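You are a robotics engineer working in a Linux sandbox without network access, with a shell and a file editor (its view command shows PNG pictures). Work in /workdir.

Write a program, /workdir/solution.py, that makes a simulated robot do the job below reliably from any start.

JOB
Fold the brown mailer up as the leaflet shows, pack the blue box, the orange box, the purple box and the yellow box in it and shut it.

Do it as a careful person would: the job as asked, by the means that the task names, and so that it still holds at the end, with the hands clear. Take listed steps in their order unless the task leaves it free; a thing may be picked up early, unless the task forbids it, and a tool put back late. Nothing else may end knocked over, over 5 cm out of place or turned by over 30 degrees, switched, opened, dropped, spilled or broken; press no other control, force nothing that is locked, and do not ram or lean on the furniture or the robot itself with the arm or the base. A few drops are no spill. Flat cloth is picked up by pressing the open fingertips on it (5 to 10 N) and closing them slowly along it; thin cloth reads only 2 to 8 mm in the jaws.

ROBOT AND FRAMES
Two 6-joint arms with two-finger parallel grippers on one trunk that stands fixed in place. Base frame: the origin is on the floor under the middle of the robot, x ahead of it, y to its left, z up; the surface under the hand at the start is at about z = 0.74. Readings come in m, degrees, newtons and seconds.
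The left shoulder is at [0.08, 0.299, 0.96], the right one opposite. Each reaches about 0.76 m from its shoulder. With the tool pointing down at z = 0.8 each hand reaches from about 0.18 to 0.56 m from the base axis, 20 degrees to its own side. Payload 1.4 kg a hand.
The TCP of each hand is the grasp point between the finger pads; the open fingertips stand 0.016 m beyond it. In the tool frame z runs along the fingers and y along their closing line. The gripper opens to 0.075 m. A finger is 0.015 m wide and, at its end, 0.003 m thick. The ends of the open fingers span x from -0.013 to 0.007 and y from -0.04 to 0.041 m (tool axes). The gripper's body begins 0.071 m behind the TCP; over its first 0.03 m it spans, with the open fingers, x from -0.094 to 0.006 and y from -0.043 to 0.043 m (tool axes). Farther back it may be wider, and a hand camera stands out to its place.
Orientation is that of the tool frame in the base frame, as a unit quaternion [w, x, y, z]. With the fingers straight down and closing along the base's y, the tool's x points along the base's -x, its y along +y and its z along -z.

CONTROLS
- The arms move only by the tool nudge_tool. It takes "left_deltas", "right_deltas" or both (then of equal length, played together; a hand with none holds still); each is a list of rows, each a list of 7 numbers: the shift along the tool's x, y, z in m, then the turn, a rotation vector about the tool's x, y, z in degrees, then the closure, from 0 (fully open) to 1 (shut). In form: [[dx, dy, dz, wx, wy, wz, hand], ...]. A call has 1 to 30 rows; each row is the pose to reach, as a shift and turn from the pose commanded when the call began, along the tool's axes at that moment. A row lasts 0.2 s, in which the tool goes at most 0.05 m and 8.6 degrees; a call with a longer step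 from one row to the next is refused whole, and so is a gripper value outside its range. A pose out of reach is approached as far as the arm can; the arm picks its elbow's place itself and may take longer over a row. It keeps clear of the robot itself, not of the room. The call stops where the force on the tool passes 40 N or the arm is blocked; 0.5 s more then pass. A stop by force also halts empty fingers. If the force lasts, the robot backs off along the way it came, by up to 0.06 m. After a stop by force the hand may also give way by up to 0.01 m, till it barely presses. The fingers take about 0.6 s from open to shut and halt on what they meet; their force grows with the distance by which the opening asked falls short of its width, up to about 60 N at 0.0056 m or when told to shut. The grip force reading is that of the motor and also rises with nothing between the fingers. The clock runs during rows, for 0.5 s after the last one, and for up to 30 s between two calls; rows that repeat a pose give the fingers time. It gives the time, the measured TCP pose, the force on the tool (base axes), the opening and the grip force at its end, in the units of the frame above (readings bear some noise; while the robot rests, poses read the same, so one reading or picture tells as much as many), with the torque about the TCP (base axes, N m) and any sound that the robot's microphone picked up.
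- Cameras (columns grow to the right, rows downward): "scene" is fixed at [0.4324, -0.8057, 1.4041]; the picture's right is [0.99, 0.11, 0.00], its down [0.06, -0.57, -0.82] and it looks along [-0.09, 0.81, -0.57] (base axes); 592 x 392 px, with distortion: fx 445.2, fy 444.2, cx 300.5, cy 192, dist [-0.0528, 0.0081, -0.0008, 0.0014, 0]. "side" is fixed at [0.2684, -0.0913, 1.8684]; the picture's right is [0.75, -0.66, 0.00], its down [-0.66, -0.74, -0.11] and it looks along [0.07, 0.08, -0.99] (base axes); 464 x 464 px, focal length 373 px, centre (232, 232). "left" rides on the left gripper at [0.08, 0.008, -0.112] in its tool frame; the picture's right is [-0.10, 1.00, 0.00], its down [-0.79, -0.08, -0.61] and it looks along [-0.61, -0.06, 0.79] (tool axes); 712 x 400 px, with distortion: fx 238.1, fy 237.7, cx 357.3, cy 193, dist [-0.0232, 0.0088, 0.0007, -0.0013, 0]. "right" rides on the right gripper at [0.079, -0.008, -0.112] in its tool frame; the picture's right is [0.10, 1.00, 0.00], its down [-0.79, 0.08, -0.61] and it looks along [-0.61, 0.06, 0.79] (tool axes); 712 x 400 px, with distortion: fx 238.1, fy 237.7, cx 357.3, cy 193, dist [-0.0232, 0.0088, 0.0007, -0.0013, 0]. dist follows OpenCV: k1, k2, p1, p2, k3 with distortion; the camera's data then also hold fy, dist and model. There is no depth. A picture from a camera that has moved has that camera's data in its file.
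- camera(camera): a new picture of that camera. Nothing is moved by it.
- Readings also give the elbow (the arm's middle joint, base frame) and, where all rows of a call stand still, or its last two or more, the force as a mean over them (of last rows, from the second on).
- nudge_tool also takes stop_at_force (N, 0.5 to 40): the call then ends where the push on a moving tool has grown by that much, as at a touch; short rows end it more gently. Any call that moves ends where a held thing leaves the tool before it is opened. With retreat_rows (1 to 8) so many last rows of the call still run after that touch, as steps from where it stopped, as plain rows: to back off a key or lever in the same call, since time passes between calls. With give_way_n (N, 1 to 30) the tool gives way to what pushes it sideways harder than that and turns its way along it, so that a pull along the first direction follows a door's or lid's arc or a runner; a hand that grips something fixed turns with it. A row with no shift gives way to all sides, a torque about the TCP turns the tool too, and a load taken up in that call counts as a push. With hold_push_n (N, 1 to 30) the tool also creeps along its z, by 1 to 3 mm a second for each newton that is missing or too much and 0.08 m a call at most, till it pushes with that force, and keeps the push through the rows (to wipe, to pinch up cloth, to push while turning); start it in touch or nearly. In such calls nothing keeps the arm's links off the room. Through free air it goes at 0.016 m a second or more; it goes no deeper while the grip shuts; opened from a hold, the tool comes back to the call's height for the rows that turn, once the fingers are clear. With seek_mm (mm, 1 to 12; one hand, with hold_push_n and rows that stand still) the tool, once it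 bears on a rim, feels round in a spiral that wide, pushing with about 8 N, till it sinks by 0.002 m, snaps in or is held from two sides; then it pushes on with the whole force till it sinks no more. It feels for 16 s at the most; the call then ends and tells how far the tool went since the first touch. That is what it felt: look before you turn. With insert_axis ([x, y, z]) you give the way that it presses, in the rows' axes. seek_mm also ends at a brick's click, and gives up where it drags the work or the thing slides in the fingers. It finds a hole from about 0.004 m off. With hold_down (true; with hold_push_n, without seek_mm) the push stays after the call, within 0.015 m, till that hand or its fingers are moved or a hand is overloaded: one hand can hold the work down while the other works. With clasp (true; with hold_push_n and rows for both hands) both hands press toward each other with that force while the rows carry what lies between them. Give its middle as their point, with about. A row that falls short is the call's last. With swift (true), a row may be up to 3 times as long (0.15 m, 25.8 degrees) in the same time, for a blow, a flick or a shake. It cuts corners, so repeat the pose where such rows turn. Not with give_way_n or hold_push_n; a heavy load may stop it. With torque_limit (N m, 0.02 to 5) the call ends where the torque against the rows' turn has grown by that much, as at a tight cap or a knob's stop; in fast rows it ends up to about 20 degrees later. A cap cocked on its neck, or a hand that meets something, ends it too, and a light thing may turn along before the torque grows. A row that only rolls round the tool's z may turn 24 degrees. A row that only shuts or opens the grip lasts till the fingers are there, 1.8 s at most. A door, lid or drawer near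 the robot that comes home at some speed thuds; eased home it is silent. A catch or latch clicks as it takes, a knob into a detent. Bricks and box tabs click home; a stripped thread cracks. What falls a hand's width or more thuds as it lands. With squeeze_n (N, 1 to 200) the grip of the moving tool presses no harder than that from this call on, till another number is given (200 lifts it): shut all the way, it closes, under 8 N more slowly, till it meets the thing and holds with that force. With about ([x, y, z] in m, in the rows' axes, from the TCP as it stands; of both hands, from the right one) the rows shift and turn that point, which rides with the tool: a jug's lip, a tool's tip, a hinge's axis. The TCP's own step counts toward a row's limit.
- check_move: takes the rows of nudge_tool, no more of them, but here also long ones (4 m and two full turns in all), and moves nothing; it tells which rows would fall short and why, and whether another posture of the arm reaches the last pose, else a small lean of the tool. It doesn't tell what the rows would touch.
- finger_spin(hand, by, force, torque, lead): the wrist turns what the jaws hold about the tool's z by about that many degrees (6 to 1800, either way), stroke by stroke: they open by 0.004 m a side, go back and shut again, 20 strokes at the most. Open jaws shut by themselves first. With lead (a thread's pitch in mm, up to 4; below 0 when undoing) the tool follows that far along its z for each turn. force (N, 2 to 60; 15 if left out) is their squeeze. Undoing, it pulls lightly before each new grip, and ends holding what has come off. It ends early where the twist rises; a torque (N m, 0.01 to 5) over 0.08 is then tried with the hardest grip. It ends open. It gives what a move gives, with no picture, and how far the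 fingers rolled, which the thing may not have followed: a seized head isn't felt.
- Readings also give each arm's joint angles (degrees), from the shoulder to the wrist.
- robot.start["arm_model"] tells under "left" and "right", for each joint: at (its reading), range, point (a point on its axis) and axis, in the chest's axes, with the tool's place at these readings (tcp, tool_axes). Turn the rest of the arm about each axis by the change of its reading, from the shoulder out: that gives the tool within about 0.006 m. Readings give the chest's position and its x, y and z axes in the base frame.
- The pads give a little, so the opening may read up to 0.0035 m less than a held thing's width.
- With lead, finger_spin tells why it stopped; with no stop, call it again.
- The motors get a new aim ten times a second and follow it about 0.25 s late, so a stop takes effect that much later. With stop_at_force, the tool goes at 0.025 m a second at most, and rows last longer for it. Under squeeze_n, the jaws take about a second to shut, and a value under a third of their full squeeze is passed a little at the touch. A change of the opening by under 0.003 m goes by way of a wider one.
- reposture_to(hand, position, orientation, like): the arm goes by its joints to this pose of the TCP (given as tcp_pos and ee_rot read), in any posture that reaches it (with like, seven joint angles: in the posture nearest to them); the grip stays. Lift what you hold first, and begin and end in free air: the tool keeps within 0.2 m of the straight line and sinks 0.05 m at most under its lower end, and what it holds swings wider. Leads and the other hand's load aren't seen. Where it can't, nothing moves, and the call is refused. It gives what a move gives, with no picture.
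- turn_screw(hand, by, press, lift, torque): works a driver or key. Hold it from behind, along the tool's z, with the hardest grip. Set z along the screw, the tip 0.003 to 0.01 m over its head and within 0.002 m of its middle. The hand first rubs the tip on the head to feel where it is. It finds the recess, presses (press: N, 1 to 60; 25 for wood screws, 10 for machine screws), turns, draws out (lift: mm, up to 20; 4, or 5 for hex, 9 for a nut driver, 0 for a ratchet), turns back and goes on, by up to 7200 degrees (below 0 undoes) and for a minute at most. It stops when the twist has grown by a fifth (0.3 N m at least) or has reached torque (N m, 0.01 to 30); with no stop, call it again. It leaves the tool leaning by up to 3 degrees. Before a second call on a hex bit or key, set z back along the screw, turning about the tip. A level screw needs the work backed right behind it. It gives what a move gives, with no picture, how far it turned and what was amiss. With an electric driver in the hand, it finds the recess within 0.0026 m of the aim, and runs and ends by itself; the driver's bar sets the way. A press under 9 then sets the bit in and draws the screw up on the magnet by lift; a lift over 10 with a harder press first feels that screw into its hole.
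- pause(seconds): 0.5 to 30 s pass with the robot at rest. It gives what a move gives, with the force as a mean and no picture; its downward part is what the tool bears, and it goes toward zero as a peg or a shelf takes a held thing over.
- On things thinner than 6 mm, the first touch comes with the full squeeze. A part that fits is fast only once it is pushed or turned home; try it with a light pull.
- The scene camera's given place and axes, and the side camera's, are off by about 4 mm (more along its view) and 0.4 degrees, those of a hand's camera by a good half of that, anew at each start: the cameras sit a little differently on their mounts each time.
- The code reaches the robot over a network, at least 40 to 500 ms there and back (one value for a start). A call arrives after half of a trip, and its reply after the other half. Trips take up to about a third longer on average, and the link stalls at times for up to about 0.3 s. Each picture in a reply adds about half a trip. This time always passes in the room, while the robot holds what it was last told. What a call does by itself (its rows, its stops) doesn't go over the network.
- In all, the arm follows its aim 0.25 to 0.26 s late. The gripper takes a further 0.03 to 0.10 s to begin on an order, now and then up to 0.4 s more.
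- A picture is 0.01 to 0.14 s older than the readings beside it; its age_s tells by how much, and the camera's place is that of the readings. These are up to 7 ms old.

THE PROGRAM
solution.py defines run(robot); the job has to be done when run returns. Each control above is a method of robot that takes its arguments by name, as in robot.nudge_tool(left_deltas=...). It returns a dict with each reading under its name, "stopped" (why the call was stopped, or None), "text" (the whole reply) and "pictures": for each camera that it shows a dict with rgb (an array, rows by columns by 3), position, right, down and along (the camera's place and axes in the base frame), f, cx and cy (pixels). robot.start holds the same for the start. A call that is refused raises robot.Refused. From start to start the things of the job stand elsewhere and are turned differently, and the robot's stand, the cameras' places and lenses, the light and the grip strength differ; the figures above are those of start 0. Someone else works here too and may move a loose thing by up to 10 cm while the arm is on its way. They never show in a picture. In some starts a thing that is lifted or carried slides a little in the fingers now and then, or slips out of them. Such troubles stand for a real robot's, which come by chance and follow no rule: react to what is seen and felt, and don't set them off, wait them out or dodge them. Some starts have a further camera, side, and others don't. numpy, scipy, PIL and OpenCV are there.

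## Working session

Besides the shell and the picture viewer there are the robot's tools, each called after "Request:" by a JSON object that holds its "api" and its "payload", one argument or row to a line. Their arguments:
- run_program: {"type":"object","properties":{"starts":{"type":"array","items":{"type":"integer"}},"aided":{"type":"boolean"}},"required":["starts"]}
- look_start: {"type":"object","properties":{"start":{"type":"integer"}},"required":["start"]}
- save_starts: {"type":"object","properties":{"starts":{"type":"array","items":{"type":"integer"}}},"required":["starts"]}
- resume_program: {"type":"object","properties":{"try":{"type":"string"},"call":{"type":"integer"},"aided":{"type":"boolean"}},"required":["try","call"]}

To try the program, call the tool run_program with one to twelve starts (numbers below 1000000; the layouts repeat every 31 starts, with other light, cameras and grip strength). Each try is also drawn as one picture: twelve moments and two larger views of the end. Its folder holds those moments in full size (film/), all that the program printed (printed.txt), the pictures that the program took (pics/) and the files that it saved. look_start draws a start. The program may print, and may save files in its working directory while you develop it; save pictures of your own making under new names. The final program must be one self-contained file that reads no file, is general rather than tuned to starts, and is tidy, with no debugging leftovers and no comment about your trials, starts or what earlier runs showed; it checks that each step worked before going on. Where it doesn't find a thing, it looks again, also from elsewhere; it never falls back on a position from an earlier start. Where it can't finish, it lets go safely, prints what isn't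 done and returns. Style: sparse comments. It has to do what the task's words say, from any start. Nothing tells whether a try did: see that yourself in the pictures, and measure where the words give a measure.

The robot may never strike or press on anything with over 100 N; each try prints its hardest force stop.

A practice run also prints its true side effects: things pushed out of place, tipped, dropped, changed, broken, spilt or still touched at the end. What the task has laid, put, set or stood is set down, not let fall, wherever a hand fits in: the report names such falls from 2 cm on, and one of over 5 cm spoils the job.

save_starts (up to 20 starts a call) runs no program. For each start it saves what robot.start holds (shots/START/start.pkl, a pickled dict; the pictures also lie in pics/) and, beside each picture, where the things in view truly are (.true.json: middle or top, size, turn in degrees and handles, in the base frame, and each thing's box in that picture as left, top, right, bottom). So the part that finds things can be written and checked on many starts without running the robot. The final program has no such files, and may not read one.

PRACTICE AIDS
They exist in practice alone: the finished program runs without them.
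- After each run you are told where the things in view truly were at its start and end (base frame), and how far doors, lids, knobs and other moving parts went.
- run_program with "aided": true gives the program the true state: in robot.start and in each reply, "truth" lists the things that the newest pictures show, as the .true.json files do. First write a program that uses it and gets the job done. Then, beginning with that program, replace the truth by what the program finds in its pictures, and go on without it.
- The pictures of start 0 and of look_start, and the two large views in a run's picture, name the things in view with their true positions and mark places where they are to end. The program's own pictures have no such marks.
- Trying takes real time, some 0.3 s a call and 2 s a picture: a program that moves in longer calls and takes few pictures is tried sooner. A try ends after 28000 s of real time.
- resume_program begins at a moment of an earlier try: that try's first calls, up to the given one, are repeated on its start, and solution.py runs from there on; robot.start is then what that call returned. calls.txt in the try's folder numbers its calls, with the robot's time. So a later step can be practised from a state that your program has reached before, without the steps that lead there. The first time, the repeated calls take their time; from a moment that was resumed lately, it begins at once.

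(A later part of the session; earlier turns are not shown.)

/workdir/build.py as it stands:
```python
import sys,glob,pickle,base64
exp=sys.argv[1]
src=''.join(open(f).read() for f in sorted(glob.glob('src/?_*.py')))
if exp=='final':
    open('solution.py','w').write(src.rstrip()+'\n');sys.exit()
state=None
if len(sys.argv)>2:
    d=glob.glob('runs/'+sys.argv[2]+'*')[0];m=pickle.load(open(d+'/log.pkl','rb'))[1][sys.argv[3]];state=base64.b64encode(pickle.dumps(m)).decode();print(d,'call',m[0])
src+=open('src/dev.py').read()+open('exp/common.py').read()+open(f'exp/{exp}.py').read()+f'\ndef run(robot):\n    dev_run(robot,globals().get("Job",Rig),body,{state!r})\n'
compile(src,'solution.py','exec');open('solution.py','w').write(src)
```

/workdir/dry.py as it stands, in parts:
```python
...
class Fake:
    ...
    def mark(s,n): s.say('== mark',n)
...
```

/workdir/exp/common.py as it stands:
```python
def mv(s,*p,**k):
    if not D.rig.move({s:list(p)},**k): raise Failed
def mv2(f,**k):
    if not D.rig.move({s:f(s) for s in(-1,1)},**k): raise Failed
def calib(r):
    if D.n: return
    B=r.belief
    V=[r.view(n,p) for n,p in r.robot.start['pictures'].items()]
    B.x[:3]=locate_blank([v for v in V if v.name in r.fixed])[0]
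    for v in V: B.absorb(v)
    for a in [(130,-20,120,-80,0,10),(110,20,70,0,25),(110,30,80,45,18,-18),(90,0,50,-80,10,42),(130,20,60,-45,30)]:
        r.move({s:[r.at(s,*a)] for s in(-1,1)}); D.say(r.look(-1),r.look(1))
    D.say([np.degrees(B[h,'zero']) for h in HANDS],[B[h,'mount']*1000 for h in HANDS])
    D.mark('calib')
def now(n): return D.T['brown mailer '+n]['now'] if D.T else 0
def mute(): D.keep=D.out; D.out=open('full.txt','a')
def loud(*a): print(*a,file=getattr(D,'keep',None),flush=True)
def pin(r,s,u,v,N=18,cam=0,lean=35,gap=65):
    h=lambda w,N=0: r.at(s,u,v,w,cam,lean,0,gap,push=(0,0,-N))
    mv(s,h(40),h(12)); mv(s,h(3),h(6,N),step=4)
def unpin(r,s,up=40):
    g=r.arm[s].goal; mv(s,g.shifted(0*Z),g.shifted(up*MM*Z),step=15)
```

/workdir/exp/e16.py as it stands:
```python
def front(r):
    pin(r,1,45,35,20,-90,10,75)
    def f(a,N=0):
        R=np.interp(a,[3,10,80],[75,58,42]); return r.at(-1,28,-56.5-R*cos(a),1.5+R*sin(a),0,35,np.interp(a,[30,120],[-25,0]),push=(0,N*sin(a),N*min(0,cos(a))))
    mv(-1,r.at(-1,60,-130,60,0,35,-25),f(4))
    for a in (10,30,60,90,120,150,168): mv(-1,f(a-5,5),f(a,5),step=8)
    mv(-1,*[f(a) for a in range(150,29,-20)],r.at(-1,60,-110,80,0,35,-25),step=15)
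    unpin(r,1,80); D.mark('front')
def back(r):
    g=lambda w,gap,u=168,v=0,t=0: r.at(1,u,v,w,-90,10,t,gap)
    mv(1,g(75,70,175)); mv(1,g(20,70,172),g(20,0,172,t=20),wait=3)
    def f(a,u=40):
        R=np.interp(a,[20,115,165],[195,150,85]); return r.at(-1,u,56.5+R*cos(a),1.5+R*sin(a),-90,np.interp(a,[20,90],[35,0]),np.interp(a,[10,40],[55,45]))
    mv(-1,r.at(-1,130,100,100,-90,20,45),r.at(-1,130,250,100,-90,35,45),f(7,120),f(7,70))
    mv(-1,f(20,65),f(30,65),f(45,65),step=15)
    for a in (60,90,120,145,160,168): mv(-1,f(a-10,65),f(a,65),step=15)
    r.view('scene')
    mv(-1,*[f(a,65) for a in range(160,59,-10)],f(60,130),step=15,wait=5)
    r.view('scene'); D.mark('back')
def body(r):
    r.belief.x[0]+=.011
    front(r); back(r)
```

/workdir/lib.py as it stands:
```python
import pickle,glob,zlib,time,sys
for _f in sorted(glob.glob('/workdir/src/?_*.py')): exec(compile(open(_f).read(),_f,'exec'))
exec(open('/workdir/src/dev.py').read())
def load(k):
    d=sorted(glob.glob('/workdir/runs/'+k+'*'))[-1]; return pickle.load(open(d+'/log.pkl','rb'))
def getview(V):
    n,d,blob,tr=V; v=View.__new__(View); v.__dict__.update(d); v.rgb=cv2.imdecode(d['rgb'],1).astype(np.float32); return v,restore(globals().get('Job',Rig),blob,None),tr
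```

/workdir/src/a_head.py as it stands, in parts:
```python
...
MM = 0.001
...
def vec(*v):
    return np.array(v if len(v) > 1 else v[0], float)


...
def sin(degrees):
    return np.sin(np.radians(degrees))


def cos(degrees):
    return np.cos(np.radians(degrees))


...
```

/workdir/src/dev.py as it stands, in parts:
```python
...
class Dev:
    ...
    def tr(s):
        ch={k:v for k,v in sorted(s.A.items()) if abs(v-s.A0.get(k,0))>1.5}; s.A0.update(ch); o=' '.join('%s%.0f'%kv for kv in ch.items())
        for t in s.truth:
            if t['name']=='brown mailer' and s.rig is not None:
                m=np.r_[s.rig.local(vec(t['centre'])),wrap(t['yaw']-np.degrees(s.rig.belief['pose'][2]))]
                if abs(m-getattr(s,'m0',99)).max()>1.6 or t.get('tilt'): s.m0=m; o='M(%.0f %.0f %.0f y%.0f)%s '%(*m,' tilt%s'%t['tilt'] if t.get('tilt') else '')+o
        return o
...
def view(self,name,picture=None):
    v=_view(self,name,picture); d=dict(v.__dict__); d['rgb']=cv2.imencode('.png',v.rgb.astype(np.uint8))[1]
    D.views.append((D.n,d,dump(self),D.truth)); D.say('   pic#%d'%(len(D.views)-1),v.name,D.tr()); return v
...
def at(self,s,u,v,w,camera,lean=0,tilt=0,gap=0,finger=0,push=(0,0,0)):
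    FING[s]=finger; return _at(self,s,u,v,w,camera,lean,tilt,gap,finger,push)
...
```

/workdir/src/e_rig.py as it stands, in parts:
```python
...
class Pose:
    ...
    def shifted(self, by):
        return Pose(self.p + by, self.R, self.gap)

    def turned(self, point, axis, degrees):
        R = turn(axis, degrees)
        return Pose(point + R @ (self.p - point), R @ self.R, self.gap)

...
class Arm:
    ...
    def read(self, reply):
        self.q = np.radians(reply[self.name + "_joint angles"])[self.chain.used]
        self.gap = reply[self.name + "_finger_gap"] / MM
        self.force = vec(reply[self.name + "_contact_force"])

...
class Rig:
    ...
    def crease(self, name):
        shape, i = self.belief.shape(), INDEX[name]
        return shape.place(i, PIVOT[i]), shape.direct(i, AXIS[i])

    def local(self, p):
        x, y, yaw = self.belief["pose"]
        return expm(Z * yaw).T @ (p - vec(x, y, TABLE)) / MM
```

View /workdir/v/a.png

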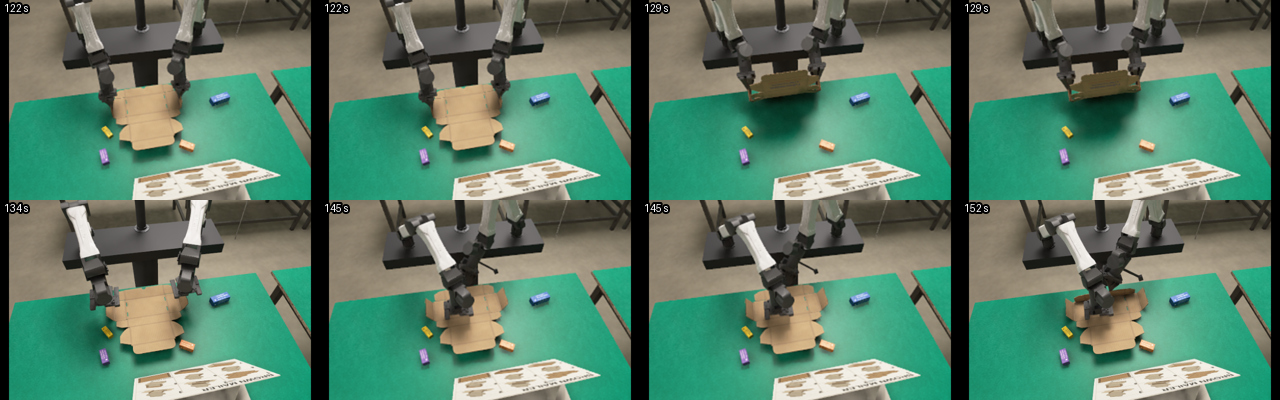

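```bash
cd /workdir; python3 - <<'E'
s=open('exp/e16.py').read()
s=s.replace("pin(r,1,45,35,20,-90,10,75)","pin(r,1,55,33,25,-65,10,75)")
s=s.replace("R=np.interp(a,[3,10,80],[75,58,42]); return r.at(-1,28,","R=np.interp(a,[2,5,60],[72,48,36]); return r.at(-1,35,")
s=s.replace("0,35,np.interp(a,[30,120],[-25,0])","0,42,np.interp(a,[30,120],[-35,-5])").replace("f(4))","f(2))").replace("for a in (10,30,60,90,120,150,168): mv(-1,f(a-5,5),f(a,5),step=8)","mv(-1,f(5,2),step=8)\n    for a in (30,60,90,120,150,168): mv(-1,f(a-15,5),f(a,5),step=8)")
open('exp/e16.py','w').write(s)
E
python3 dry.py e16 .427 -.039 -90; python3 build.py e16 025 rocked
```

```text
2 pin:20 table 13
3 front:5 chest 19
4 front:6 chest 24
== mark front
== mark back
24 calls
runs/025_start16 call 69
```

Request:
{"api": "resume_program", "payload": {
  "try": "025_start16",
  "call": 69,
  "aided": true
}}

```text
start 16: the program ran to its end; ended at 147 s after 4 calls; force stops 1, the hardest at 40 N; side effects: sm box is still touched; picture: runs/027_start16/film.png
truly, at the start (base frame, m): brown mailer middle [0.4, -0.049, 0.741], turned -89.0 degrees; blue box middle [0.457, 0.328, 0.757], turned 102.0 degrees; brown mailer inside top [0.404, -0.049, 0.743], turned -89.0 degrees; orange box middle [0.673, 0.11, 0.754], turned -122.0 degrees; purple box middle [0.667, -0.241, 0.754], turned -167.0 degrees; yellow box middle [0.552, -0.227, 0.751], turned 33.0 degrees; brown mailer right front ear middle [0.32, -0.175, 0.741], turned to -0.0 degrees (shut 90.0, open 0.0); brown mailer right outer wall middle [0.402, -0.18, 0.741], turned to 0.0 degrees (shut 90.0, open 0.0); brown mailer right wall top middle [0.403, -0.211, 0.741], turned to 0.0 degrees (shut 90.0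, open 0.0); brown mailer front wall middle [0.316, -0.05, 0.741], turned to -0.0 degrees (shut 90.0, open 0.0); brown mailer right inner wall middle [0.403, -0.241, 0.741], turned to 0.0 degrees (shut 90.0, open 0.0); brown mailer right back ear middle [0.485, -0.172, 0.741], turned to 0.0 degrees (shut 90.0, open 0.0); brown mailer back wall middle [0.484, -0.047, 0.741], turned to -0.0 degrees (shut 90.0, open 0.0); brown mailer left front ear middle [0.315, 0.074, 0.741], turned to -0.0 degrees (shut 90.0, open 0.0); brown mailer left outer wall middle [0.398, 0.082, 0.741], turned to -0.0 degrees (shut 90.0, open 0.0); brown mailer right lid wing middle [0.57, -0.158, 0.741], turned to 0.0 degrees (shut 90.0, open 0.0)
truly, at the end (base frame, m): brown mailer middle [0.433, -0.035, 0.741], turned -89.0 degrees; blue box middle [0.457, 0.328, 0.757], turned 102.0 degrees; brown mailer inside top [0.437, -0.035, 0.743], turned -89.0 degrees; orange box middle [0.673, 0.11, 0.754], turned -122.0 degrees; purple box middle [0.667, -0.241, 0.754], turned -167.0 degrees; yellow box middle [0.552, -0.227, 0.751], turned 33.0 degrees; brown mailer front wall middle [0.351, -0.037, 0.751], turned to 20.4 degrees (shut 90.0, open 0.0); brown mailer back wall middle [0.516, -0.033, 0.749], turned to 15.9 degrees (shut 90.0, open 0.0); brown mailer right outer wall middle [0.435, -0.166, 0.742], turned to 0.2 degrees (shut 90.0, open 0.0); brown mailer right back ear middle [0.517, -0.158, 0.749], turned to -0.0 degrees (shut 90.0, open 0.0); brown mailer left front ear middle [0.349, 0.088, 0.751], turned to 0.1 degrees (shut 90.0, open 0.0); brown mailer right wall top middle [0.436, -0.197, 0.742], turned to 3.9 degrees (shut 90.0, open 0.0); brown mailer right inner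 wall middle [0.436, -0.213, 0.766], turned to 58.0 degrees (shut 90.0, open 0.0); brown mailer right front ear middle [0.354, -0.161, 0.751], turned to 0.2 degrees (shut 90.0, open 0.0); brown mailer lid middle [0.595, -0.031, 0.772], turned to 0.1 degrees (shut 90.0, open 0.0); brown mailer right lid wing middle [0.598, -0.143, 0.772], turned to 0.3 degrees (shut 90.0, open 0.0)
truly, parts that move: brown mailer right front ear turns from 90 (shut) to 0 (open) degrees: -0 at the start, -0 to 0.2 on the way, 0.2 at the end; brown mailer right outer wall turns from 90 (shut) to 0 (open) degrees: 0 at the start, 0 to 0.2 on the way, 0.2 at the end; brown mailer right wall top turns from 90 (shut) to 0 (open) degrees: 0 at the start, 0 to 3.9 on the way, 3.9 at the end; brown mailer front wall turns from 90 (shut) to 0 (open) degrees: -0 at the start, -0 to 20.4 on the way, 20.4 at the end; brown mailer right inner wall turns from 90 (shut) to 0 (open) degrees: 0 at the start, 0 to 58 on the way, 58 at the end; brown mailer right back ear turns from 90 (shut) to 0 (open) degrees: 0 at the start, 0 to 0 on the way, -0 at the end; brown mailer back wall turns from 90 (shut) to 0 (open) degrees: -0 at the start, -0 to 15.9 on the way, 15.9 at the end; brown mailer left front ear turns from 90 (shut) to 0 (open) degrees: -0 at the start, -0 to 0.1 on the way, 0.1 at the end
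```

```bash
cd /workdir; ./lg 0 230; ./fm 0 200
```

```text
70 R(53 33 12.5)e(-2 0 0)F(0 0 1)g73 M(-4 -5 1 y1) B16 F20 li51 lt8 ri58 rt4
71 R(53 31 2.2)e(-2 -2 -4)F(0 1 22)g73 
72 L(-38 -130 7.0)e(-3 -1 3)F(-4 -3 8)g0 BL16
73 L(-36 -125 12.0)e(-1 -21 6)F(-1 -1 1)g0  stops so far: 1, the hardest at 40 N stopped in row 4 (left hand): the force on the tool passed its limit at 40 N (the readings are from after the stop); the commanded pose is now the me
EXC Failed() [('body', 709), ('front', 692), ('mv', 666)]
== mark end 73 real 12
```

View /workdir/v/a.png

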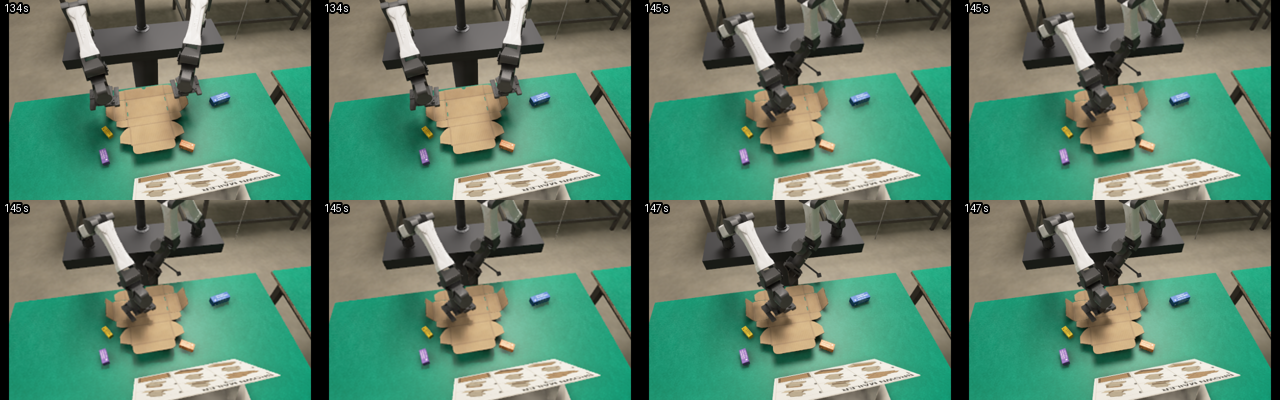

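```bash
cd /workdir; sed -i 's/\[2,5,60\],\[72,48,36\]/[7,11,60],[72,50,36]/; s/,f(2))/,f(7))/; s/f(5,2)/f(11,2)/' exp/e16.py; python3 build.py e16 025 rocked
```

```text
runs/025_start16 call 69
```

Request:
{"api": "resume_program", "payload": {
  "try": "025_start16",
  "call": 69,
  "aided": true
}}

```text
start 16: the program ran to its end; ended at 199 s after 26 calls; force stops 0; side effects: sm box right inner is still touched; picture: runs/028_start16/film.png
truly, at the start (base frame, m): brown mailer middle [0.4, -0.049, 0.741], turned -89.0 degrees; blue box middle [0.457, 0.328, 0.757], turned 102.0 degrees; brown mailer inside top [0.404, -0.049, 0.743], turned -89.0 degrees; orange box middle [0.673, 0.11, 0.754], turned -122.0 degrees; purple box middle [0.667, -0.241, 0.754], turned -167.0 degrees; yellow box middle [0.552, -0.227, 0.751], turned 33.0 degrees; brown mailer right front ear middle [0.32, -0.175, 0.741], turned to -0.0 degrees (shut 90.0, open 0.0); brown mailer right outer wall middle [0.402, -0.18, 0.741], turned to 0.0 degrees (shut 90.0, open 0.0); brown mailer right wall top middle [0.403, -0.211, 0.741], turned to 0.0 degrees (shut 90.0, open 0.0); brown mailer front wall middle [0.316, -0.05, 0.741], turned to -0.0 degrees (shut 90.0, open 0.0); brown mailer right inner wall middle [0.403, -0.241, 0.741], turned to 0.0 degrees (shut 90.0, open 0.0); brown mailer right back ear middle [0.485, -0.172, 0.741], turned to 0.0 degrees (shut 90.0, open 0.0); brown mailer back wall middle [0.484, -0.047, 0.741], turned to -0.0 degrees (shut 90.0, open 0.0); brown mailer left front ear middle [0.315, 0.074, 0.741], turned to -0.0 degrees (shut 90.0, open 0.0); brown mailer left outer wall middle [0.398, 0.082, 0.741], turned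 to -0.0 degrees (shut 90.0, open 0.0); brown mailer right lid wing middle [0.57, -0.158, 0.741], turned to 0.0 degrees (shut 90.0, open 0.0)
truly, at the end (base frame, m): brown mailer middle [0.426, -0.036, 0.742], turned -88.0 degrees; blue box middle [0.457, 0.328, 0.757], turned 102.0 degrees; brown mailer inside top [0.43, -0.036, 0.743], turned -88.0 degrees; orange box middle [0.676, 0.108, 0.754], turned -126.0 degrees; purple box middle [0.667, -0.241, 0.754], turned -167.0 degrees; yellow box middle [0.552, -0.227, 0.751], turned 33.0 degrees; brown mailer right inner wall middle [0.431, -0.21, 0.768], turned to 67.2 degrees (shut 90.0, open 0.0); brown mailer right wall top middle [0.431, -0.198, 0.742], turned to 2.8 degrees (shut 90.0, open 0.0); brown mailer right outer wall middle [0.43, -0.167, 0.742], turned to -0.1 degrees (shut 90.0, open 0.0); brown mailer right back ear middle [0.493, -0.158, 0.767], turned to -1.0 degrees (shut 90.0, open 0.0); brown mailer left lid wing middle [0.505, 0.079, 0.849], turned to 0.1 degrees (shut 90.0, open 0.0); brown mailer right front ear middle [0.349, -0.163, 0.753], turned to 1.4 degrees (shut 90.0, open 0.0); brown mailer right lid wing middle [0.512, -0.145, 0.849], turned to 0.3 degrees (shut 90.0, open 0.0); brown mailer tuck flap middle [0.527, -0.033, 0.925], turned to 0.0 degrees (shut 90.0, open 0.0); brown mailer left back ear middle [0.485, 0.091, 0.767], turned to -1.0 degrees (shut 90.0, open 0.0); brown mailer lid middle [0.509, -0.033, 0.848], turned to 1.3 degrees (shut 90.0, open 0.0)
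truly, parts that move: brown mailer right front ear turns from 90 (shut) to 0 (open) degrees: -0 at the start, -0 to 2.2 on the way, 1.4 at the end; brown mailer right outer wall turns from 90 (shut) to 0 (open) degrees: 0 at the start, -0.1 to 4.8 on the way, -0.1 at the end; brown mailer right wall top turns from 90 (shut) to 0 (open) degrees: 0 at the start, 0 to 5.7 on the way, 2.8 at the end; brown mailer front wall turns from 90 (shut) to 0 (open) degrees: -0 at the start, -0 to 45 on the way, 21.5 at the end; brown mailer right inner wall turns from 90 (shut) to 0 (open) degrees: 0 at the start, 0 to 68.9 on the way, 67.2 at the end; brown mailer right back ear turns from 90 (shut) to 0 (open) degrees: 0 at the start, -5.6 to 1 on the way, -1 at the end; brown mailer back wall turns from 90 (shut) to 0 (open) degrees: -0 at the start, -0 to 138.7 on the way, 138.7 at the end; brown mailer left front ear turns from 90 (shut) to 0 (open) degrees: -0 at the start, -0 to 0.1 on the way, 0.1 at the end
```

```bash
cd /workdir; ./lg 0 170; ./fm 0 400
```

```text
70 R(54 35 13.2)e(-1 2 1)F(0 0 1)g73 M(-4 -5 1 y1) B16 F20 li51 lt8 ri58 rt4
71 R(55 31 1.8)e(0 -2 -4)F(0 2 22)g73 
72 L(-37 -130 9.1)e(-2 -2 -1)F(0 0 3)g0 BL16
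73 L(-34 -109 11.1)e(1 -3 0)F(-1 -3 2)g0 
74 L(-35 -105 18.0)e(0 -10 -6)F(-2 -7 -1)g0 F28
75 L(-35 -107 19.0)e(0 -32 -14)F(-2 -13 1)g0 F31
76 L(-35 -101 29.7)e(0 -45 -8)F(-4 -16 7)g0 F45
77 L(-35 -107 26.5)e(0 -68 -6)F(-2 -17 6)g0 F39
78 L(-38 -115 4.4)e(-3 -90 -15)F(-1 -16 9)g0 M(-5 -2 1 y0) F12
79 L(-38 -116 4.9)e(-3 -94 -4)F(-2 -16 14)g0 
80 L(-58 -111 80.1)e(2 -1 0)F(0 -1 -2)g0 F22
81 R(55 31 83.4)e(0 -2 -3)F(1 -1 -1)g73 
== mark front 81 real 36
82 R(175 2 72.3)e(0 2 -3)F(-1 3 -1)g70 
83 R(171 0 19.8)e(-1 0 0)F(0 1 1)g2 M(-6 -5 2 y1) ri64
84 L(-77 253 27.1)e(-7 3 2)F(-2 -6 3)g0 M(-4 -4 3 y0) tilt1 
85 L(-72 194 127.8)e(-7 8 -3)F(1 4 -1)g0 M(-1 -11 22 y2) tilt9 L6 rfe2 ri69 ro5 rt6
86 L(-73 159 152.5)e(-8 14 -1)F(0 11 -1)g0 M(0 -15 20 y3) tilt8 L9
87 L(-73 66 164.4)e(-8 10 1)F(-1 -1 0)g0 M(-1 -16 8 y3) tilt4 rbe-4 rt3
88 L(-63 -8 127.2)e(2 7 1)F(1 6 0)g0 M(-2 -16 1 y3) B110 BL118 rbe-1 ro-0
89 L(-63 -26 71.8)e(2 8 7)F(-1 3 2)g0 B135 BL142 L7
90 L(-58 -6 53.5)e(7 24 21)F(0 0 4)g0 B137 BL144 lbe-3 rbe-3
91 L(-58 3 46.1)e(7 29 27)F(1 1 5)g0 BL142 L4 lbe-5 rbe-5
   pic#0 scene 
93 L(-131 144 146.6)e(-1 -1 -7)F(1 5 0)g0 M(-3 -12 2 y2) B76 BL77 L1 lbe-1 rbe-1 ri67
94 L(-131 143 146.0)e(-1 -1 -8)F(1 5 0)g0 
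   pic#1 scene 
== mark back 95 real 79
== mark end 95 real 79
```

View /workdir/v/a.png

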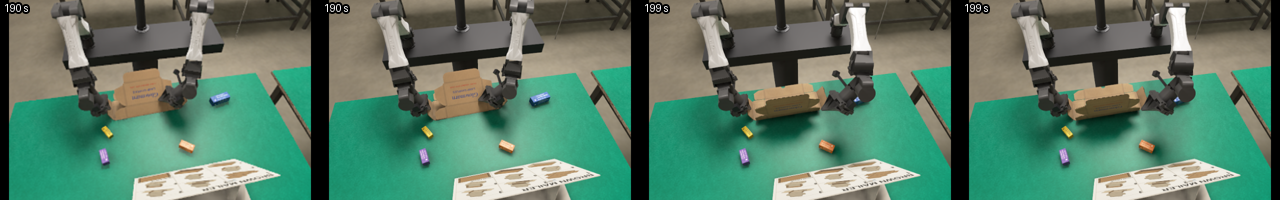

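```bash
cd /workdir; cat > exp/e17.py <<'E'
def rockf(r):
    g=lambda s,w,lean,gap,u=168,v=0: r.at(s,u,v,w,-90,lean,0,gap)
    G={s:g(s,26,-5,0,165,-5) for s in(-1,1)}
    p,a=r.crease('front')
    mv2(lambda s:[G[s].turned(p,a,-t).shifted(.02*X) for t in(0,25,50,72)])
    mv2(lambda s:[G[s].turned(p,a,-30),G[s]])
    mv2(lambda s:[g(s,26,-5,70,172,-5),g(s,80,0,70,175)])
    c=r.local(vec(D.T['brown mailer']['centre'])) if D.T else [0,-3]; r.belief.x[0]+=(c[1]+3)*MM
    D.mark('rocked')
def front(r,d=17):
    pin(r,1,55,33,25,-65,10,75)
    def f(a,N=0,out=0):
        v,w=(-55*cos(a),55*sin(a)-d) if a<90 else (-(55-d)*cos(a),(55-d)*sin(a))
        return r.at(-1,35,-56.5+v-out-2,max(10,1.5+w),0,42,np.interp(a,[30,120],[-25,-5]),push=(0,N*sin(a),N*cos(a)))
    mv(-1,r.at(-1,60,-130,60,0,35,-25),f(28,0,20))
    mv(-1,f(28,1),step=8)
    for a in (60,90,120,145): mv(-1,f(a-15,5),f(a,5),step=8)
    mv(-1,f(152,8)); mv(-1,f(160,12))
    mv(-1,f(140),*[f(a,0,5) for a in range(120,49,-20)],r.at(-1,60,-110,80,0,35,-25),step=15)
    unpin(r,1,80); D.mark('front')
def back(r):
    g=lambda w,gap,u=168,v=0,t=0: r.at(1,u,v,w,-90,10,t,gap)
    mv(1,g(85,70,175)); mv(1,g(20,70,172),g(20,0,172,t=15),wait=3)
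    def f(a,u=40,N=0):
        R=np.interp(a,[20,100,140],[195,150,85]); return r.at(-1,u,56.5+R*cos(a),1.5+R*sin(a),-90,np.interp(a,[20,90],[35,0]),np.interp(a,[10,40],[55,45]),push=(0,-N*sin(a),N*cos(a)))
    mv(-1,r.at(-1,130,100,100,-90,20,45),r.at(-1,130,250,100,-90,35,45),f(9,120),f(9,70))
    mv(-1,*[f(a,65) for a in range(20,121,10)],step=15)
    mv(-1,f(140,65,3),step=10); mv(-1,f(150,65,6),step=10)
    mv(-1,*[f(a,65) for a in range(140,59,-10)],f(60,170),step=15,wait=5)
    mv(1,g(20,70,172),g(85,70,175))
    if D.T: c=r.local(vec(D.T['brown mailer']['centre'])); r.belief.x[0]+=(c[1]+3)*MM; r.belief.x[1]-=(c[0]+3)*MM
    r.view('scene'); D.mark('back')
def ears(r,s):
    pin(r,-s,45,0,18,0,22,65)
    for k in (1,-1):
        def f(a,w=24,N=0):
            R=np.interp(a,[0,60],[44,36]); return r.at(s,100+R*cos(a)+5*sin(a),k*(62-R*sin(a)+5*cos(a)),w,0,np.interp(a,[30,90],[45,38]),0,push=(-N*sin(a),-k*N*cos(a),0))
        mv(s,r.at(s,185,k*85,80,0,45),r.at(s,165,k*85,24,0,45),f(-15))
        for a in (45,90,135,165): mv(s,f(a-30,N=1.5),f(a-15,N=1.5),f(a,N=1.5),step=10)
        mv(s,f(130),f(100),f(70),f(50),r.at(s,140,k*25,80,0,45),step=15)
    D.mark('ears%d'%s)
def roll(r,s):
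    def g(a,gap=0,up=0): return r.at(s,103+62*cos(a)+gap/10,0,20+62*sin(a)+up,-90,15,0,gap)
    mv(s,g(0,70,60),g(0,70)); mv(s,g(0),wait=2)
    mv(s,g(20),g(40),g(60),g(75),step=10)
    f=lambda u,w,gap=50,H=0,F=0,t=0: r.at(s,u,0,w,-90,20,t,gap,-1,push=(H,0,F))
    mv(s,g(45)); mv(s,g(45,50),f(140,120),f(190,120),f(190,62))
    for p in ((150,65,50,-1),(110,85,50,-2),(80,85,50,-3),(60,70,50,-3,-2),(55,55,60,-2,-3),(58,42,55,0,-3),(64,30,46,0,-3)): mv(s,f(*p),step=10)
    r.view(s); D.mark('over%d'%s)
    for gap in (30,18,8): mv(s,f(105-gap,28,gap),wait=2)
    mv(s,f(75,28,45),f(75,90,45)); r.view(s); D.mark('roll%d'%s)
def body(r):
    rockf(r); front(r); back(r); ears(r,-1); roll(r,-1)
E
python3 dry.py e17 .427 -.039 -90; python3 build.py e17 025 regrip
```

```text
1 rockf:5 right MISS 5 q[ 31.  20. 165. -63. 120.  15.]
== mark rocked
6 front:15 chest 35
== mark front
== mark back
== mark ears-1
== mark over-1
== mark roll-1
54 calls
runs/025_start16 call 63
```

```bash
cd /workdir; sed -i 's/shifted(.02\*X)/shifted(t*.0006*X)/' exp/e17.py; python3 dry.py e17 .427 -.039 -90 | grep -v ==; python3 build.py e17 025 regrip
```

```text
6 front:15 chest 35
54 calls
runs/025_start16 call 63
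```

Request:
{"api": "resume_program", "payload": {
  "try": "025_start16",
  "call": 63,
  "aided": true
}}

```text
start 16: the program ran to its end; ended at 264 s after 57 calls; force stops 0; side effects: sm box is still touched; picture: runs/029_start16/film.png
truly, at the start (base frame, m): brown mailer middle [0.4, -0.049, 0.741], turned -89.0 degrees; blue box middle [0.457, 0.328, 0.757], turned 102.0 degrees; brown mailer inside top [0.404, -0.049, 0.743], turned -89.0 degrees; orange box middle [0.673, 0.11, 0.754], turned -122.0 degrees; purple box middle [0.667, -0.241, 0.754], turned -167.0 degrees; yellow box middle [0.552, -0.227, 0.751], turned 33.0 degrees; brown mailer right front ear middle [0.32, -0.175, 0.741], turned to -0.0 degrees (shut 90.0, open 0.0); brown mailer right outer wall middle [0.402, -0.18, 0.741], turned to 0.0 degrees (shut 90.0, open 0.0); brown mailer right wall top middle [0.403, -0.211, 0.741], turned to 0.0 degrees (shut 90.0, open 0.0); brown mailer front wall middle [0.316, -0.05, 0.741], turned to -0.0 degrees (shut 90.0, open 0.0); brown mailer right inner wall middle [0.403, -0.241, 0.741], turned to 0.0 degrees (shut 90.0, open 0.0); brown mailer right back ear middle [0.485, -0.172, 0.741], turned to 0.0 degrees (shut 90.0, open 0.0); brown mailer back wall middle [0.484, -0.047, 0.741], turned to -0.0 degrees (shut 90.0, open 0.0); brown mailer left front ear middle [0.315, 0.074, 0.741], turned to -0.0 degrees (shut 90.0, open 0.0); brown mailer left outer wall middle [0.398, 0.082, 0.741], turned to -0.0 degrees (shut 90.0, open 0.0); brown mailer right lid wing middle [0.57, -0.158, 0.741], turned to 0.0 degrees (shut 90.0, open 0.0)
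truly, at the end (base frame, m): brown mailer middle [0.423, -0.038, 0.741], turned -87.0 degrees; blue box middle [0.457, 0.328, 0.757], turned 102.0 degrees; brown mailer inside top [0.427, -0.038, 0.743], turned -87.0 degrees; orange box middle [0.673, 0.11, 0.754], turned -122.0 degrees; purple box middle [0.667, -0.241, 0.754], turned -167.0 degrees; yellow box middle [0.552, -0.227, 0.751], turned 33.0 degrees; brown mailer left inner wall middle [0.415, 0.12, 0.799], turned to 50.7 degrees (shut 90.0, open 0.0); brown mailer left front ear middle [0.375, 0.062, 0.775], turned to 84.7 degrees (shut 90.0, open 0.0); brown mailer front wall middle [0.357, -0.041, 0.767], turned to 69.5 degrees (shut 90.0, open 0.0); brown mailer right outer wall middle [0.43, -0.169, 0.741], turned to 0.0 degrees (shut 90.0, open 0.0); brown mailer left outer wall middle [0.416, 0.09, 0.755], turned to 28.6 degrees (shut 90.0, open 0.0); brown mailer left wall top middle [0.415, 0.116, 0.77], turned to 7.6 degrees (shut 90.0, open 0.0); brown mailer back wall middle [0.506, -0.033, 0.749], turned to 15.6 degrees (shut 90.0, open 0.0); brown mailer right front ear middle [0.362, -0.166, 0.765], turned to -5.7 degrees (shut 90.0, open 0.0); brown mailer right back ear middle [0.512, -0.158, 0.749], turned to -0.0 degrees (shut 90.0, open 0.0); brown mailer right wall top middle [0.432, -0.2, 0.742], turned to 4.2 degrees (shut 90.0, open 0.0)
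truly, parts that move: brown mailer right front ear turns from 90 (shut) to 0 (open) degrees: -0 at the start, -18.7 to 0.3 on the way, -5.7 at the end; brown mailer right outer wall turns from 90 (shut) to 0 (open) degrees: 0 at the start, -8.3 to 4.9 on the way, 0 at the end; brown mailer right wall top turns from 90 (shut) to 0 (open) degrees: 0 at the start, 0 to 8.4 on the way, 4.2 at the end; brown mailer front wall turns from 90 (shut) to 0 (open) degrees: -0 at the start, -0 to 143.2 on the way, 69.5 at the end; brown mailer right inner wall turns from 90 (shut) to 0 (open) degrees: 0 at the start, 0 to 92.8 on the way, 57.9 at the end; brown mailer right back ear turns from 90 (shut) to 0 (open) degrees: 0 at the start, 0 to 0.3 on the way, -0 at the end; brown mailer back wall turns from 90 (shut) to 0 (open) degrees: -0 at the start, -0 to 16.4 on the way, 15.6 at the end; brown mailer left front ear turns from 90 (shut) to 0 (open) degrees: -0 at the start, -18.7 to 163.3 on the way, 84.7 at the end
```

```bash
cd /workdir; ./lg 0 170; ./fm 0 200
```

```text
64 L(-166 -23 55.6)e(-2 -3 -2)F(0 0 5)g2 R(166 -21 61.0)e(1 0 3)F(0 1 3)g2 M(-2 -5 63 y2) tilt69 li89 lo-13 lt12 ri93 ro-8 rt6
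65 L(-167 -8 31.1)e(-2 -3 5)F(-3 -6 2)g2 R(167 -5 30.5)e(2 0 4)F(1 -1 2)g2 M(-3 2 4 y1) tilt3 B13 F31 li79 lo0 ri85 ro-0
66 L(-177 -3 78.0)e(-2 -3 -2)F(1 3 -1)g70 R(177 -2 77.5)e(2 -2 -3)F(-1 2 -1)g70 M(-4 1 2 y1) B16 F27 li51 lt8 ri58 rt5
== mark rocked 66 real 14
67 R(55 34 14.2)e(0 1 2)F(0 1 1)g74 M(-4 -3 2 y1) 
68 R(54 31 2.3)e(-1 -2 -4)F(0 0 22)g74 
69 L(-33 -128 13.4)e(2 -1 3)F(1 -1 2)g0 BL16
70 L(-30 -106 16.6)e(5 1 6)F(-1 -3 2)g0 
71 L(-31 -81 40.5)e(4 5 8)F(-4 -8 1)g0 F65
72 L(-32 -54 45.9)e(3 4 6)F(-2 -8 1)g0 F96
73 L(-31 -34 39.2)e(4 6 5)F(-1 -9 3)g0 F126
74 L(-30 -30 32.6)e(5 -3 9)F(-2 -7 8)g0 F137 lfe-4 rfe-4
75 L(-28 -31 29.7)e(7 -6 10)F(-1 -8 12)g0 F140 lfe-11 rfe-11
76 L(-26 -35 24.4)e(9 -12 10)F(-1 -7 15)g0 F143 lfe-19 rfe-19
77 L(-60 -111 79.8)e(0 -1 0)F(1 2 -1)g0 F80 lfe-6 rfe-6
78 R(57 31 81.5)e(2 -2 -4)F(0 0 -2)g74 M(-4 0 18 y1) tilt16 
== mark front 78 real 44
79 R(176 0 82.8)e(1 0 -2)F(-2 2 -1)g70 M(-4 0 18 y1) tilt16 
80 R(171 0 18.9)e(-1 0 -1)F(0 1 -1)g2 M(-2 -6 11 y3) tilt9 li49 ri68 rt6
81 L(-71 248 33.6)e(-1 -1 2)F(-2 -6 1)g0 M(-1 -6 11 y3) tilt9 
82 L(-65 -4 100.6)e(0 -1 -3)F(1 5 -1)g0 M(-1 -6 11 y3) tilt9 
83 L(-71 -26 44.7)e(-6 -18 -11)F(-1 0 2)g0 M(-1 -6 11 y3) tilt9 
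84 L(-77 -46 20.2)e(-12 -29 -24)F(0 1 1)g0 M(-1 -6 11 y3) tilt9 
85 L(-170 141 145.4)e(0 -1 -6)F(1 8 -1)g0 M(-1 -6 11 y3) tilt9 
86 L(-170 141 146.3)e(0 -1 -5)F(0 3 0)g0 M(-1 -6 11 y3) tilt9 
87 R(176 0 82.0)e(1 0 -3)F(0 -1 -1)g70 M(-1 -4 17 y3) tilt16 ri58 rt4
   pic#0 scene M(-3 -3 17 y3) tilt16 
== mark back 88 real 78
89 R(44 0 12.7)e(-1 0 1)F(1 -2 2)g65 M(-3 -6 5 y3) tilt3 BL12
90 R(42 -1 4.2)e(-3 -1 -2)F(-2 2 14)g65 M(-3 -6 1 y3) BL16
91 L(-141 79 27.1)e(0 1 3)F(1 4 0)g0 
92 L(-126 27 19.3)e(4 -11 -5)F(0 4 -1)g0 
93 L(-98 25 25.3)e(7 -1 1)F(-1 -3 -1)g0 
94 L(-72 41 30.7)e(6 8 7)F(-2 -5 0)g0 
95 L(-63 61 31.2)e(3 13 7)F(-3 -7 1)g0 
96 L(-141 22 76.1)e(-1 -3 -4)F(0 -1 0)g0 
97 L(-142 -81 23.7)e(-1 -2 0)F(-2 -2 1)g0 lfe-1
98 L(-130 -38 24.5)e(1 1 0)F(-2 -4 1)g0 F89 lfe52
99 L(-101 -26 26.2)e(4 0 2)F(-2 0 0)g0 F80 lfe98
100 L(-75 -37 24.9)e(3 -4 1)F(0 3 0)g0 F74 lfe138
101 L(-68 -55 20.7)e(-1 -7 -3)F(1 5 -2)g0 F70 lfe163
102 L(-140 -26 78.1)e(0 -1 -2)F(0 1 -1)g0 lfe85
== mark ears-1 102 real 114
103 L(-170 0 20.7)e(2 0 1)F(-1 -1 1)g70 
104 L(-167 0 20.8)e(-2 0 1)F(-3 -2 1)g2 li77 lt13
105 L(-130 1 74.9)e(-11 1 -5)F(-2 0 -3)g2 li23 lo64 lt5
106 L(-149 0 60.9)e(-3 0 -3)F(3 4 0)g2 li42 lo43
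107 L(-192 0 63.1)e(-2 0 1)F(0 1 1)g50 lo29
108 L(-150 0 66.7)e(0 0 2)F(-3 -3 0)g50 li66 lo34 lt10
109 L(-103 1 86.9)e(7 1 2)F(-3 -1 0)g50 li74 lo56 lt12
110 L(-63 3 92.4)e(17 3 7)F(-3 -3 0)g50 li52 lo29 lt8
111 L(-43 -3 70.8)e(17 -3 1)F(-2 -2 0)g50 li51
112 L(-44 -10 48.3)e(11 -10 -7)F(1 3 1)g60 
113 L(-60 -13 31.6)e(-2 -13 -10)F(1 0 1)g55 
114 L(-69 -10 19.3)e(-5 -10 -11)F(1 -1 3)g46 
   pic#1 left 
== mark over-1 115 real 141
116 L(-79 -4 19.0)e(-4 -4 -9)F(1 1 -1)g30 
117 L(-87 -2 24.9)e(0 -2 -3)F(2 2 -1)g18 
118 L(-98 -2 24.6)e(-1 -2 -3)F(2 1 0)g9 
119 L(-74 -1 88.5)e(1 -1 -1)F(1 1 -2)g45 
   pic#2 left 
== mark roll-1 120 real 150
== mark end 120 real 150
```

View /workdir/v/a.png

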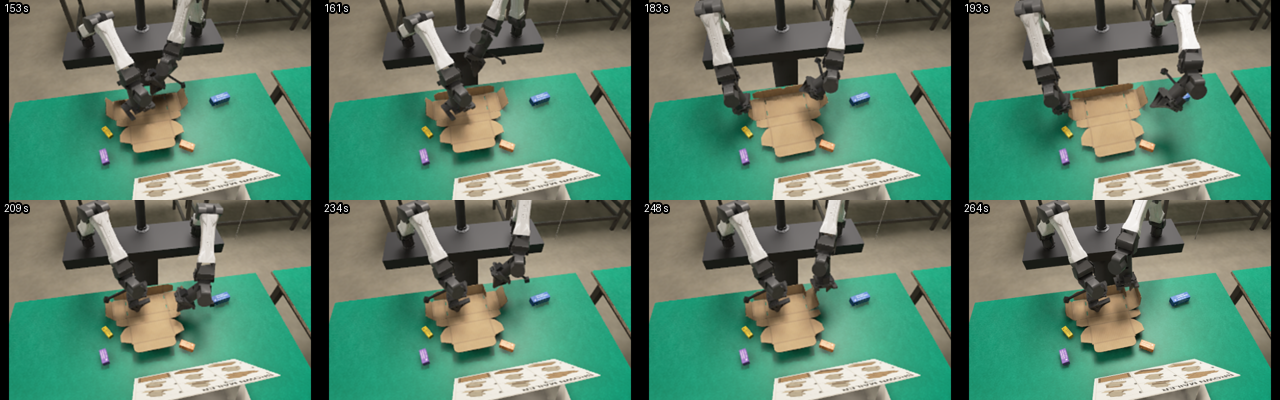

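```bash
cd /workdir; python3 - <<'E'
s=open('exp/e17.py').read()
a=s.index('def front'); b=s.index('def roll')
mid=s[a:b]
mid=mid.replace("pin(r,1,55,33,25,-65,10,75)","pin(r,1,55,22,25,-70,25,70)").replace("mv(-1,f(152,8)); mv(-1,f(160,12))","mv(-1,f(152,8),wait=10)")
mid=mid.replace("    mv(1,g(85,70,175)); mv(1,g(20,70,172),g(20,0,172,t=15),wait=3)\n","    mv(1,r.at(1,170,10,20,-90,35,15))\n")
mid=mid.replace("    mv(1,g(20,70,172),g(85,70,175))\n","    r.belief.x[0]+=.05; mv(1,*[r.at(1,170,10,w,-90,35,15,gap) for w,gap in((22,0),(22,60),(85,60))],step=12)\n")
mid=mid.replace("    if D.T: c=r.local(vec(D.T['brown mailer']['centre'])); r.belief.x[0]+=(c[1]+3)*MM; r.belief.x[1]-=(c[0]+3)*MM\n","    fix(r)\n")
open('exp/e18.py','w').write('''
def fix(r):
    if D.T: t=D.T['brown mailer']; r.belief.x[:3]=t['centre'][0]+.003,t['centre'][1]-.003,np.radians(t['yaw']-1)
def rock(r):
    unpin(r,-1,80)
    g=lambda s,w,lean,gap,u=168,v=0: r.at(s,u,v,w,-90,lean,0,gap)
    mv2(lambda s:[g(s,75,0,70,175)])
    mv2(lambda s:[g(s,20,-5,70,172,-5),g(s,20,-5,0,165,-5)],wait=3)
    G={s:r.arm[s].goal for s in(-1,1)}
    p,a=r.crease('front')
    mv2(lambda s:[G[s].turned(p,a,-t).shifted(t*.0013*X) for t in(25,50,72,50,25,0)])
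    mv2(lambda s:[g(s,20,-5,40,172,-5),g(s,20,35,40,172,10),g(s,20,35,0,165,10)],wait=3)
    G={s:r.arm[s].goal for s in(-1,1)}
    p,a=r.crease('back')
    mv2(lambda s:[G[s].turned(p,a,-t).shifted(-t*.0005*X) for t in(30,58,30,0)])
    mv(-1,g(-1,20,35,70,172,10),g(-1,80,20,70,175))
    D.mark('rocked')
'''+mid+'''
def roll(r,s):
    f=lambda u,w,gap=50,H=0,F=0,t=0: r.at(s,u,0,w,-90,20,t,gap,-1,push=(H,0,F))
    mv(s,f(205,90),f(205,22))
    for p in ((165,28,50,-3),(150,42,50,-3),(136,54,50,-2,-1),(121,62,50,-2,-2),(104,66,50,-2,-2),(87,67,50,-2,-3),(69,61,55,-2,-3),(66,48,52,-1,-4),(68,34,42,0,-4)): mv(s,f(*p),step=10)
    r.view(s); D.mark('over%d'%s)
    for gap in (30,18,8): mv(s,f(105-gap,28,gap),wait=2)
    r.view(s)
    mv(s,f(75,28,45),f(75,90,45)); r.view(s); D.mark('roll%d'%s)
def body(r):
    rock(r); back(r); front(r); fix(r); ears(r,-1); roll(r,-1)
''')
s=open('src/dev.py').read()
s=s.replace(" or t.get('tilt'): s.m0",": s.m0")
open('src/dev.py','w').write(s)
E
python3 dry.py e18 .387 -.039 -90 | grep -v ==; python3 build.py e18 024 inners
```

```text
6 rock:15 left MISS 1 q[21. 67. 47. 86. 82. 19.]
54 calls
runs/024_start16 call 54
```

Request:
{"api": "resume_program", "payload": {
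  "try": "024_start16",
  "call": 54,
  "aided": true
}}

```text
start 16: the program ran to its end; ended at 251 s after 58 calls; force stops 0; side effects: sm box is still touched; picture: runs/030_start16/film.png
truly, at the start (base frame, m): brown mailer middle [0.4, -0.049, 0.741], turned -89.0 degrees; blue box middle [0.457, 0.328, 0.757], turned 102.0 degrees; brown mailer inside top [0.404, -0.049, 0.743], turned -89.0 degrees; orange box middle [0.673, 0.11, 0.754], turned -122.0 degrees; purple box middle [0.667, -0.241, 0.754], turned -167.0 degrees; yellow box middle [0.552, -0.227, 0.751], turned 33.0 degrees; brown mailer right front ear middle [0.32, -0.175, 0.741], turned to -0.0 degrees (shut 90.0, open 0.0); brown mailer right outer wall middle [0.402, -0.18, 0.741], turned to 0.0 degrees (shut 90.0, open 0.0); brown mailer right wall top middle [0.403, -0.211, 0.741], turned to 0.0 degrees (shut 90.0, open 0.0); brown mailer front wall middle [0.316, -0.05, 0.741], turned to -0.0 degrees (shut 90.0, open 0.0); brown mailer right inner wall middle [0.403, -0.241, 0.741], turned to 0.0 degrees (shut 90.0, open 0.0); brown mailer right back ear middle [0.485, -0.172, 0.741], turned to 0.0 degrees (shut 90.0, open 0.0); brown mailer back wall middle [0.484, -0.047, 0.741], turned to -0.0 degrees (shut 90.0, open 0.0); brown mailer left front ear middle [0.315, 0.074, 0.741], turned to -0.0 degrees (shut 90.0, open 0.0); brown mailer left outer wall middle [0.398, 0.082, 0.741], turned to -0.0 degrees (shut 90.0, open 0.0); brown mailer right lid wing middle [0.57, -0.158, 0.741], turned to 0.0 degrees (shut 90.0, open 0.0)
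truly, at the end (base frame, m): brown mailer middle [0.437, -0.033, 0.741], turned -89.0 degrees; blue box middle [0.457, 0.328, 0.757], turned 102.0 degrees; brown mailer inside top [0.441, -0.033, 0.743], turned -89.0 degrees; orange box middle [0.673, 0.11, 0.754], turned -122.0 degrees; purple box middle [0.667, -0.241, 0.754], turned -167.0 degrees; yellow box middle [0.552, -0.227, 0.751], turned 33.0 degrees; brown mailer right outer wall middle [0.439, -0.164, 0.741], turned to 0.0 degrees (shut 90.0, open 0.0); brown mailer back wall middle [0.507, -0.032, 0.766], turned to 60.9 degrees (shut 90.0, open 0.0); brown mailer left back ear middle [0.483, 0.072, 0.776], turned to 79.7 degrees (shut 90.0, open 0.0); brown mailer front wall middle [0.353, -0.034, 0.742], turned to 0.9 degrees (shut 90.0, open 0.0); brown mailer left lid wing middle [0.526, 0.07, 0.848], turned to 63.7 degrees (shut 90.0, open 0.0); brown mailer right back ear middle [0.508, -0.156, 0.764], turned to -1.0 degrees (shut 90.0, open 0.0); brown mailer left outer wall middle [0.435, 0.098, 0.742], turned to 0.1 degrees (shut 90.0, open 0.0); brown mailer right front ear middle [0.356, -0.159, 0.742], turned to 1.2 degrees (shut 90.0, open 0.0); brown mailer left inner wall middle [0.434, 0.144, 0.767], turned to 56.3 degrees (shut 90.0, open 0.0); brown mailer right wall top middle [0.439, -0.194, 0.742], turned to 3.1 degrees (shut 90.0, open 0.0)
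truly, parts that move: brown mailer right front ear turns from 90 (shut) to 0 (open) degrees: -0 at the start, -0 to 1.3 on the way, 1.2 at the end; brown mailer right outer wall turns from 90 (shut) to 0 (open) degrees: 0 at the start, -8.8 to 1 on the way, 0 at the end; brown mailer right wall top turns from 90 (shut) to 0 (open) degrees: 0 at the start, 0 to 8.2 on the way, 3.1 at the end; brown mailer front wall turns from 90 (shut) to 0 (open) degrees: -0 at the start, -0 to 1 on the way, 0.9 at the end; brown mailer right inner wall turns from 90 (shut) to 0 (open) degrees: 0 at the start, 0 to 97.4 on the way, 59.3 at the end; brown mailer right back ear turns from 90 (shut) to 0 (open) degrees: 0 at the start, -9.8 to 0.3 on the way, -1 at the end; brown mailer back wall turns from 90 (shut) to 0 (open) degrees: -0 at the start, -0 to 76.3 on the way, 60.9 at the end; brown mailer left front ear turns from 90 (shut) to 0 (open) degrees: -0 at the start, -0 to 0.5 on the way, 0.4 at the end
```

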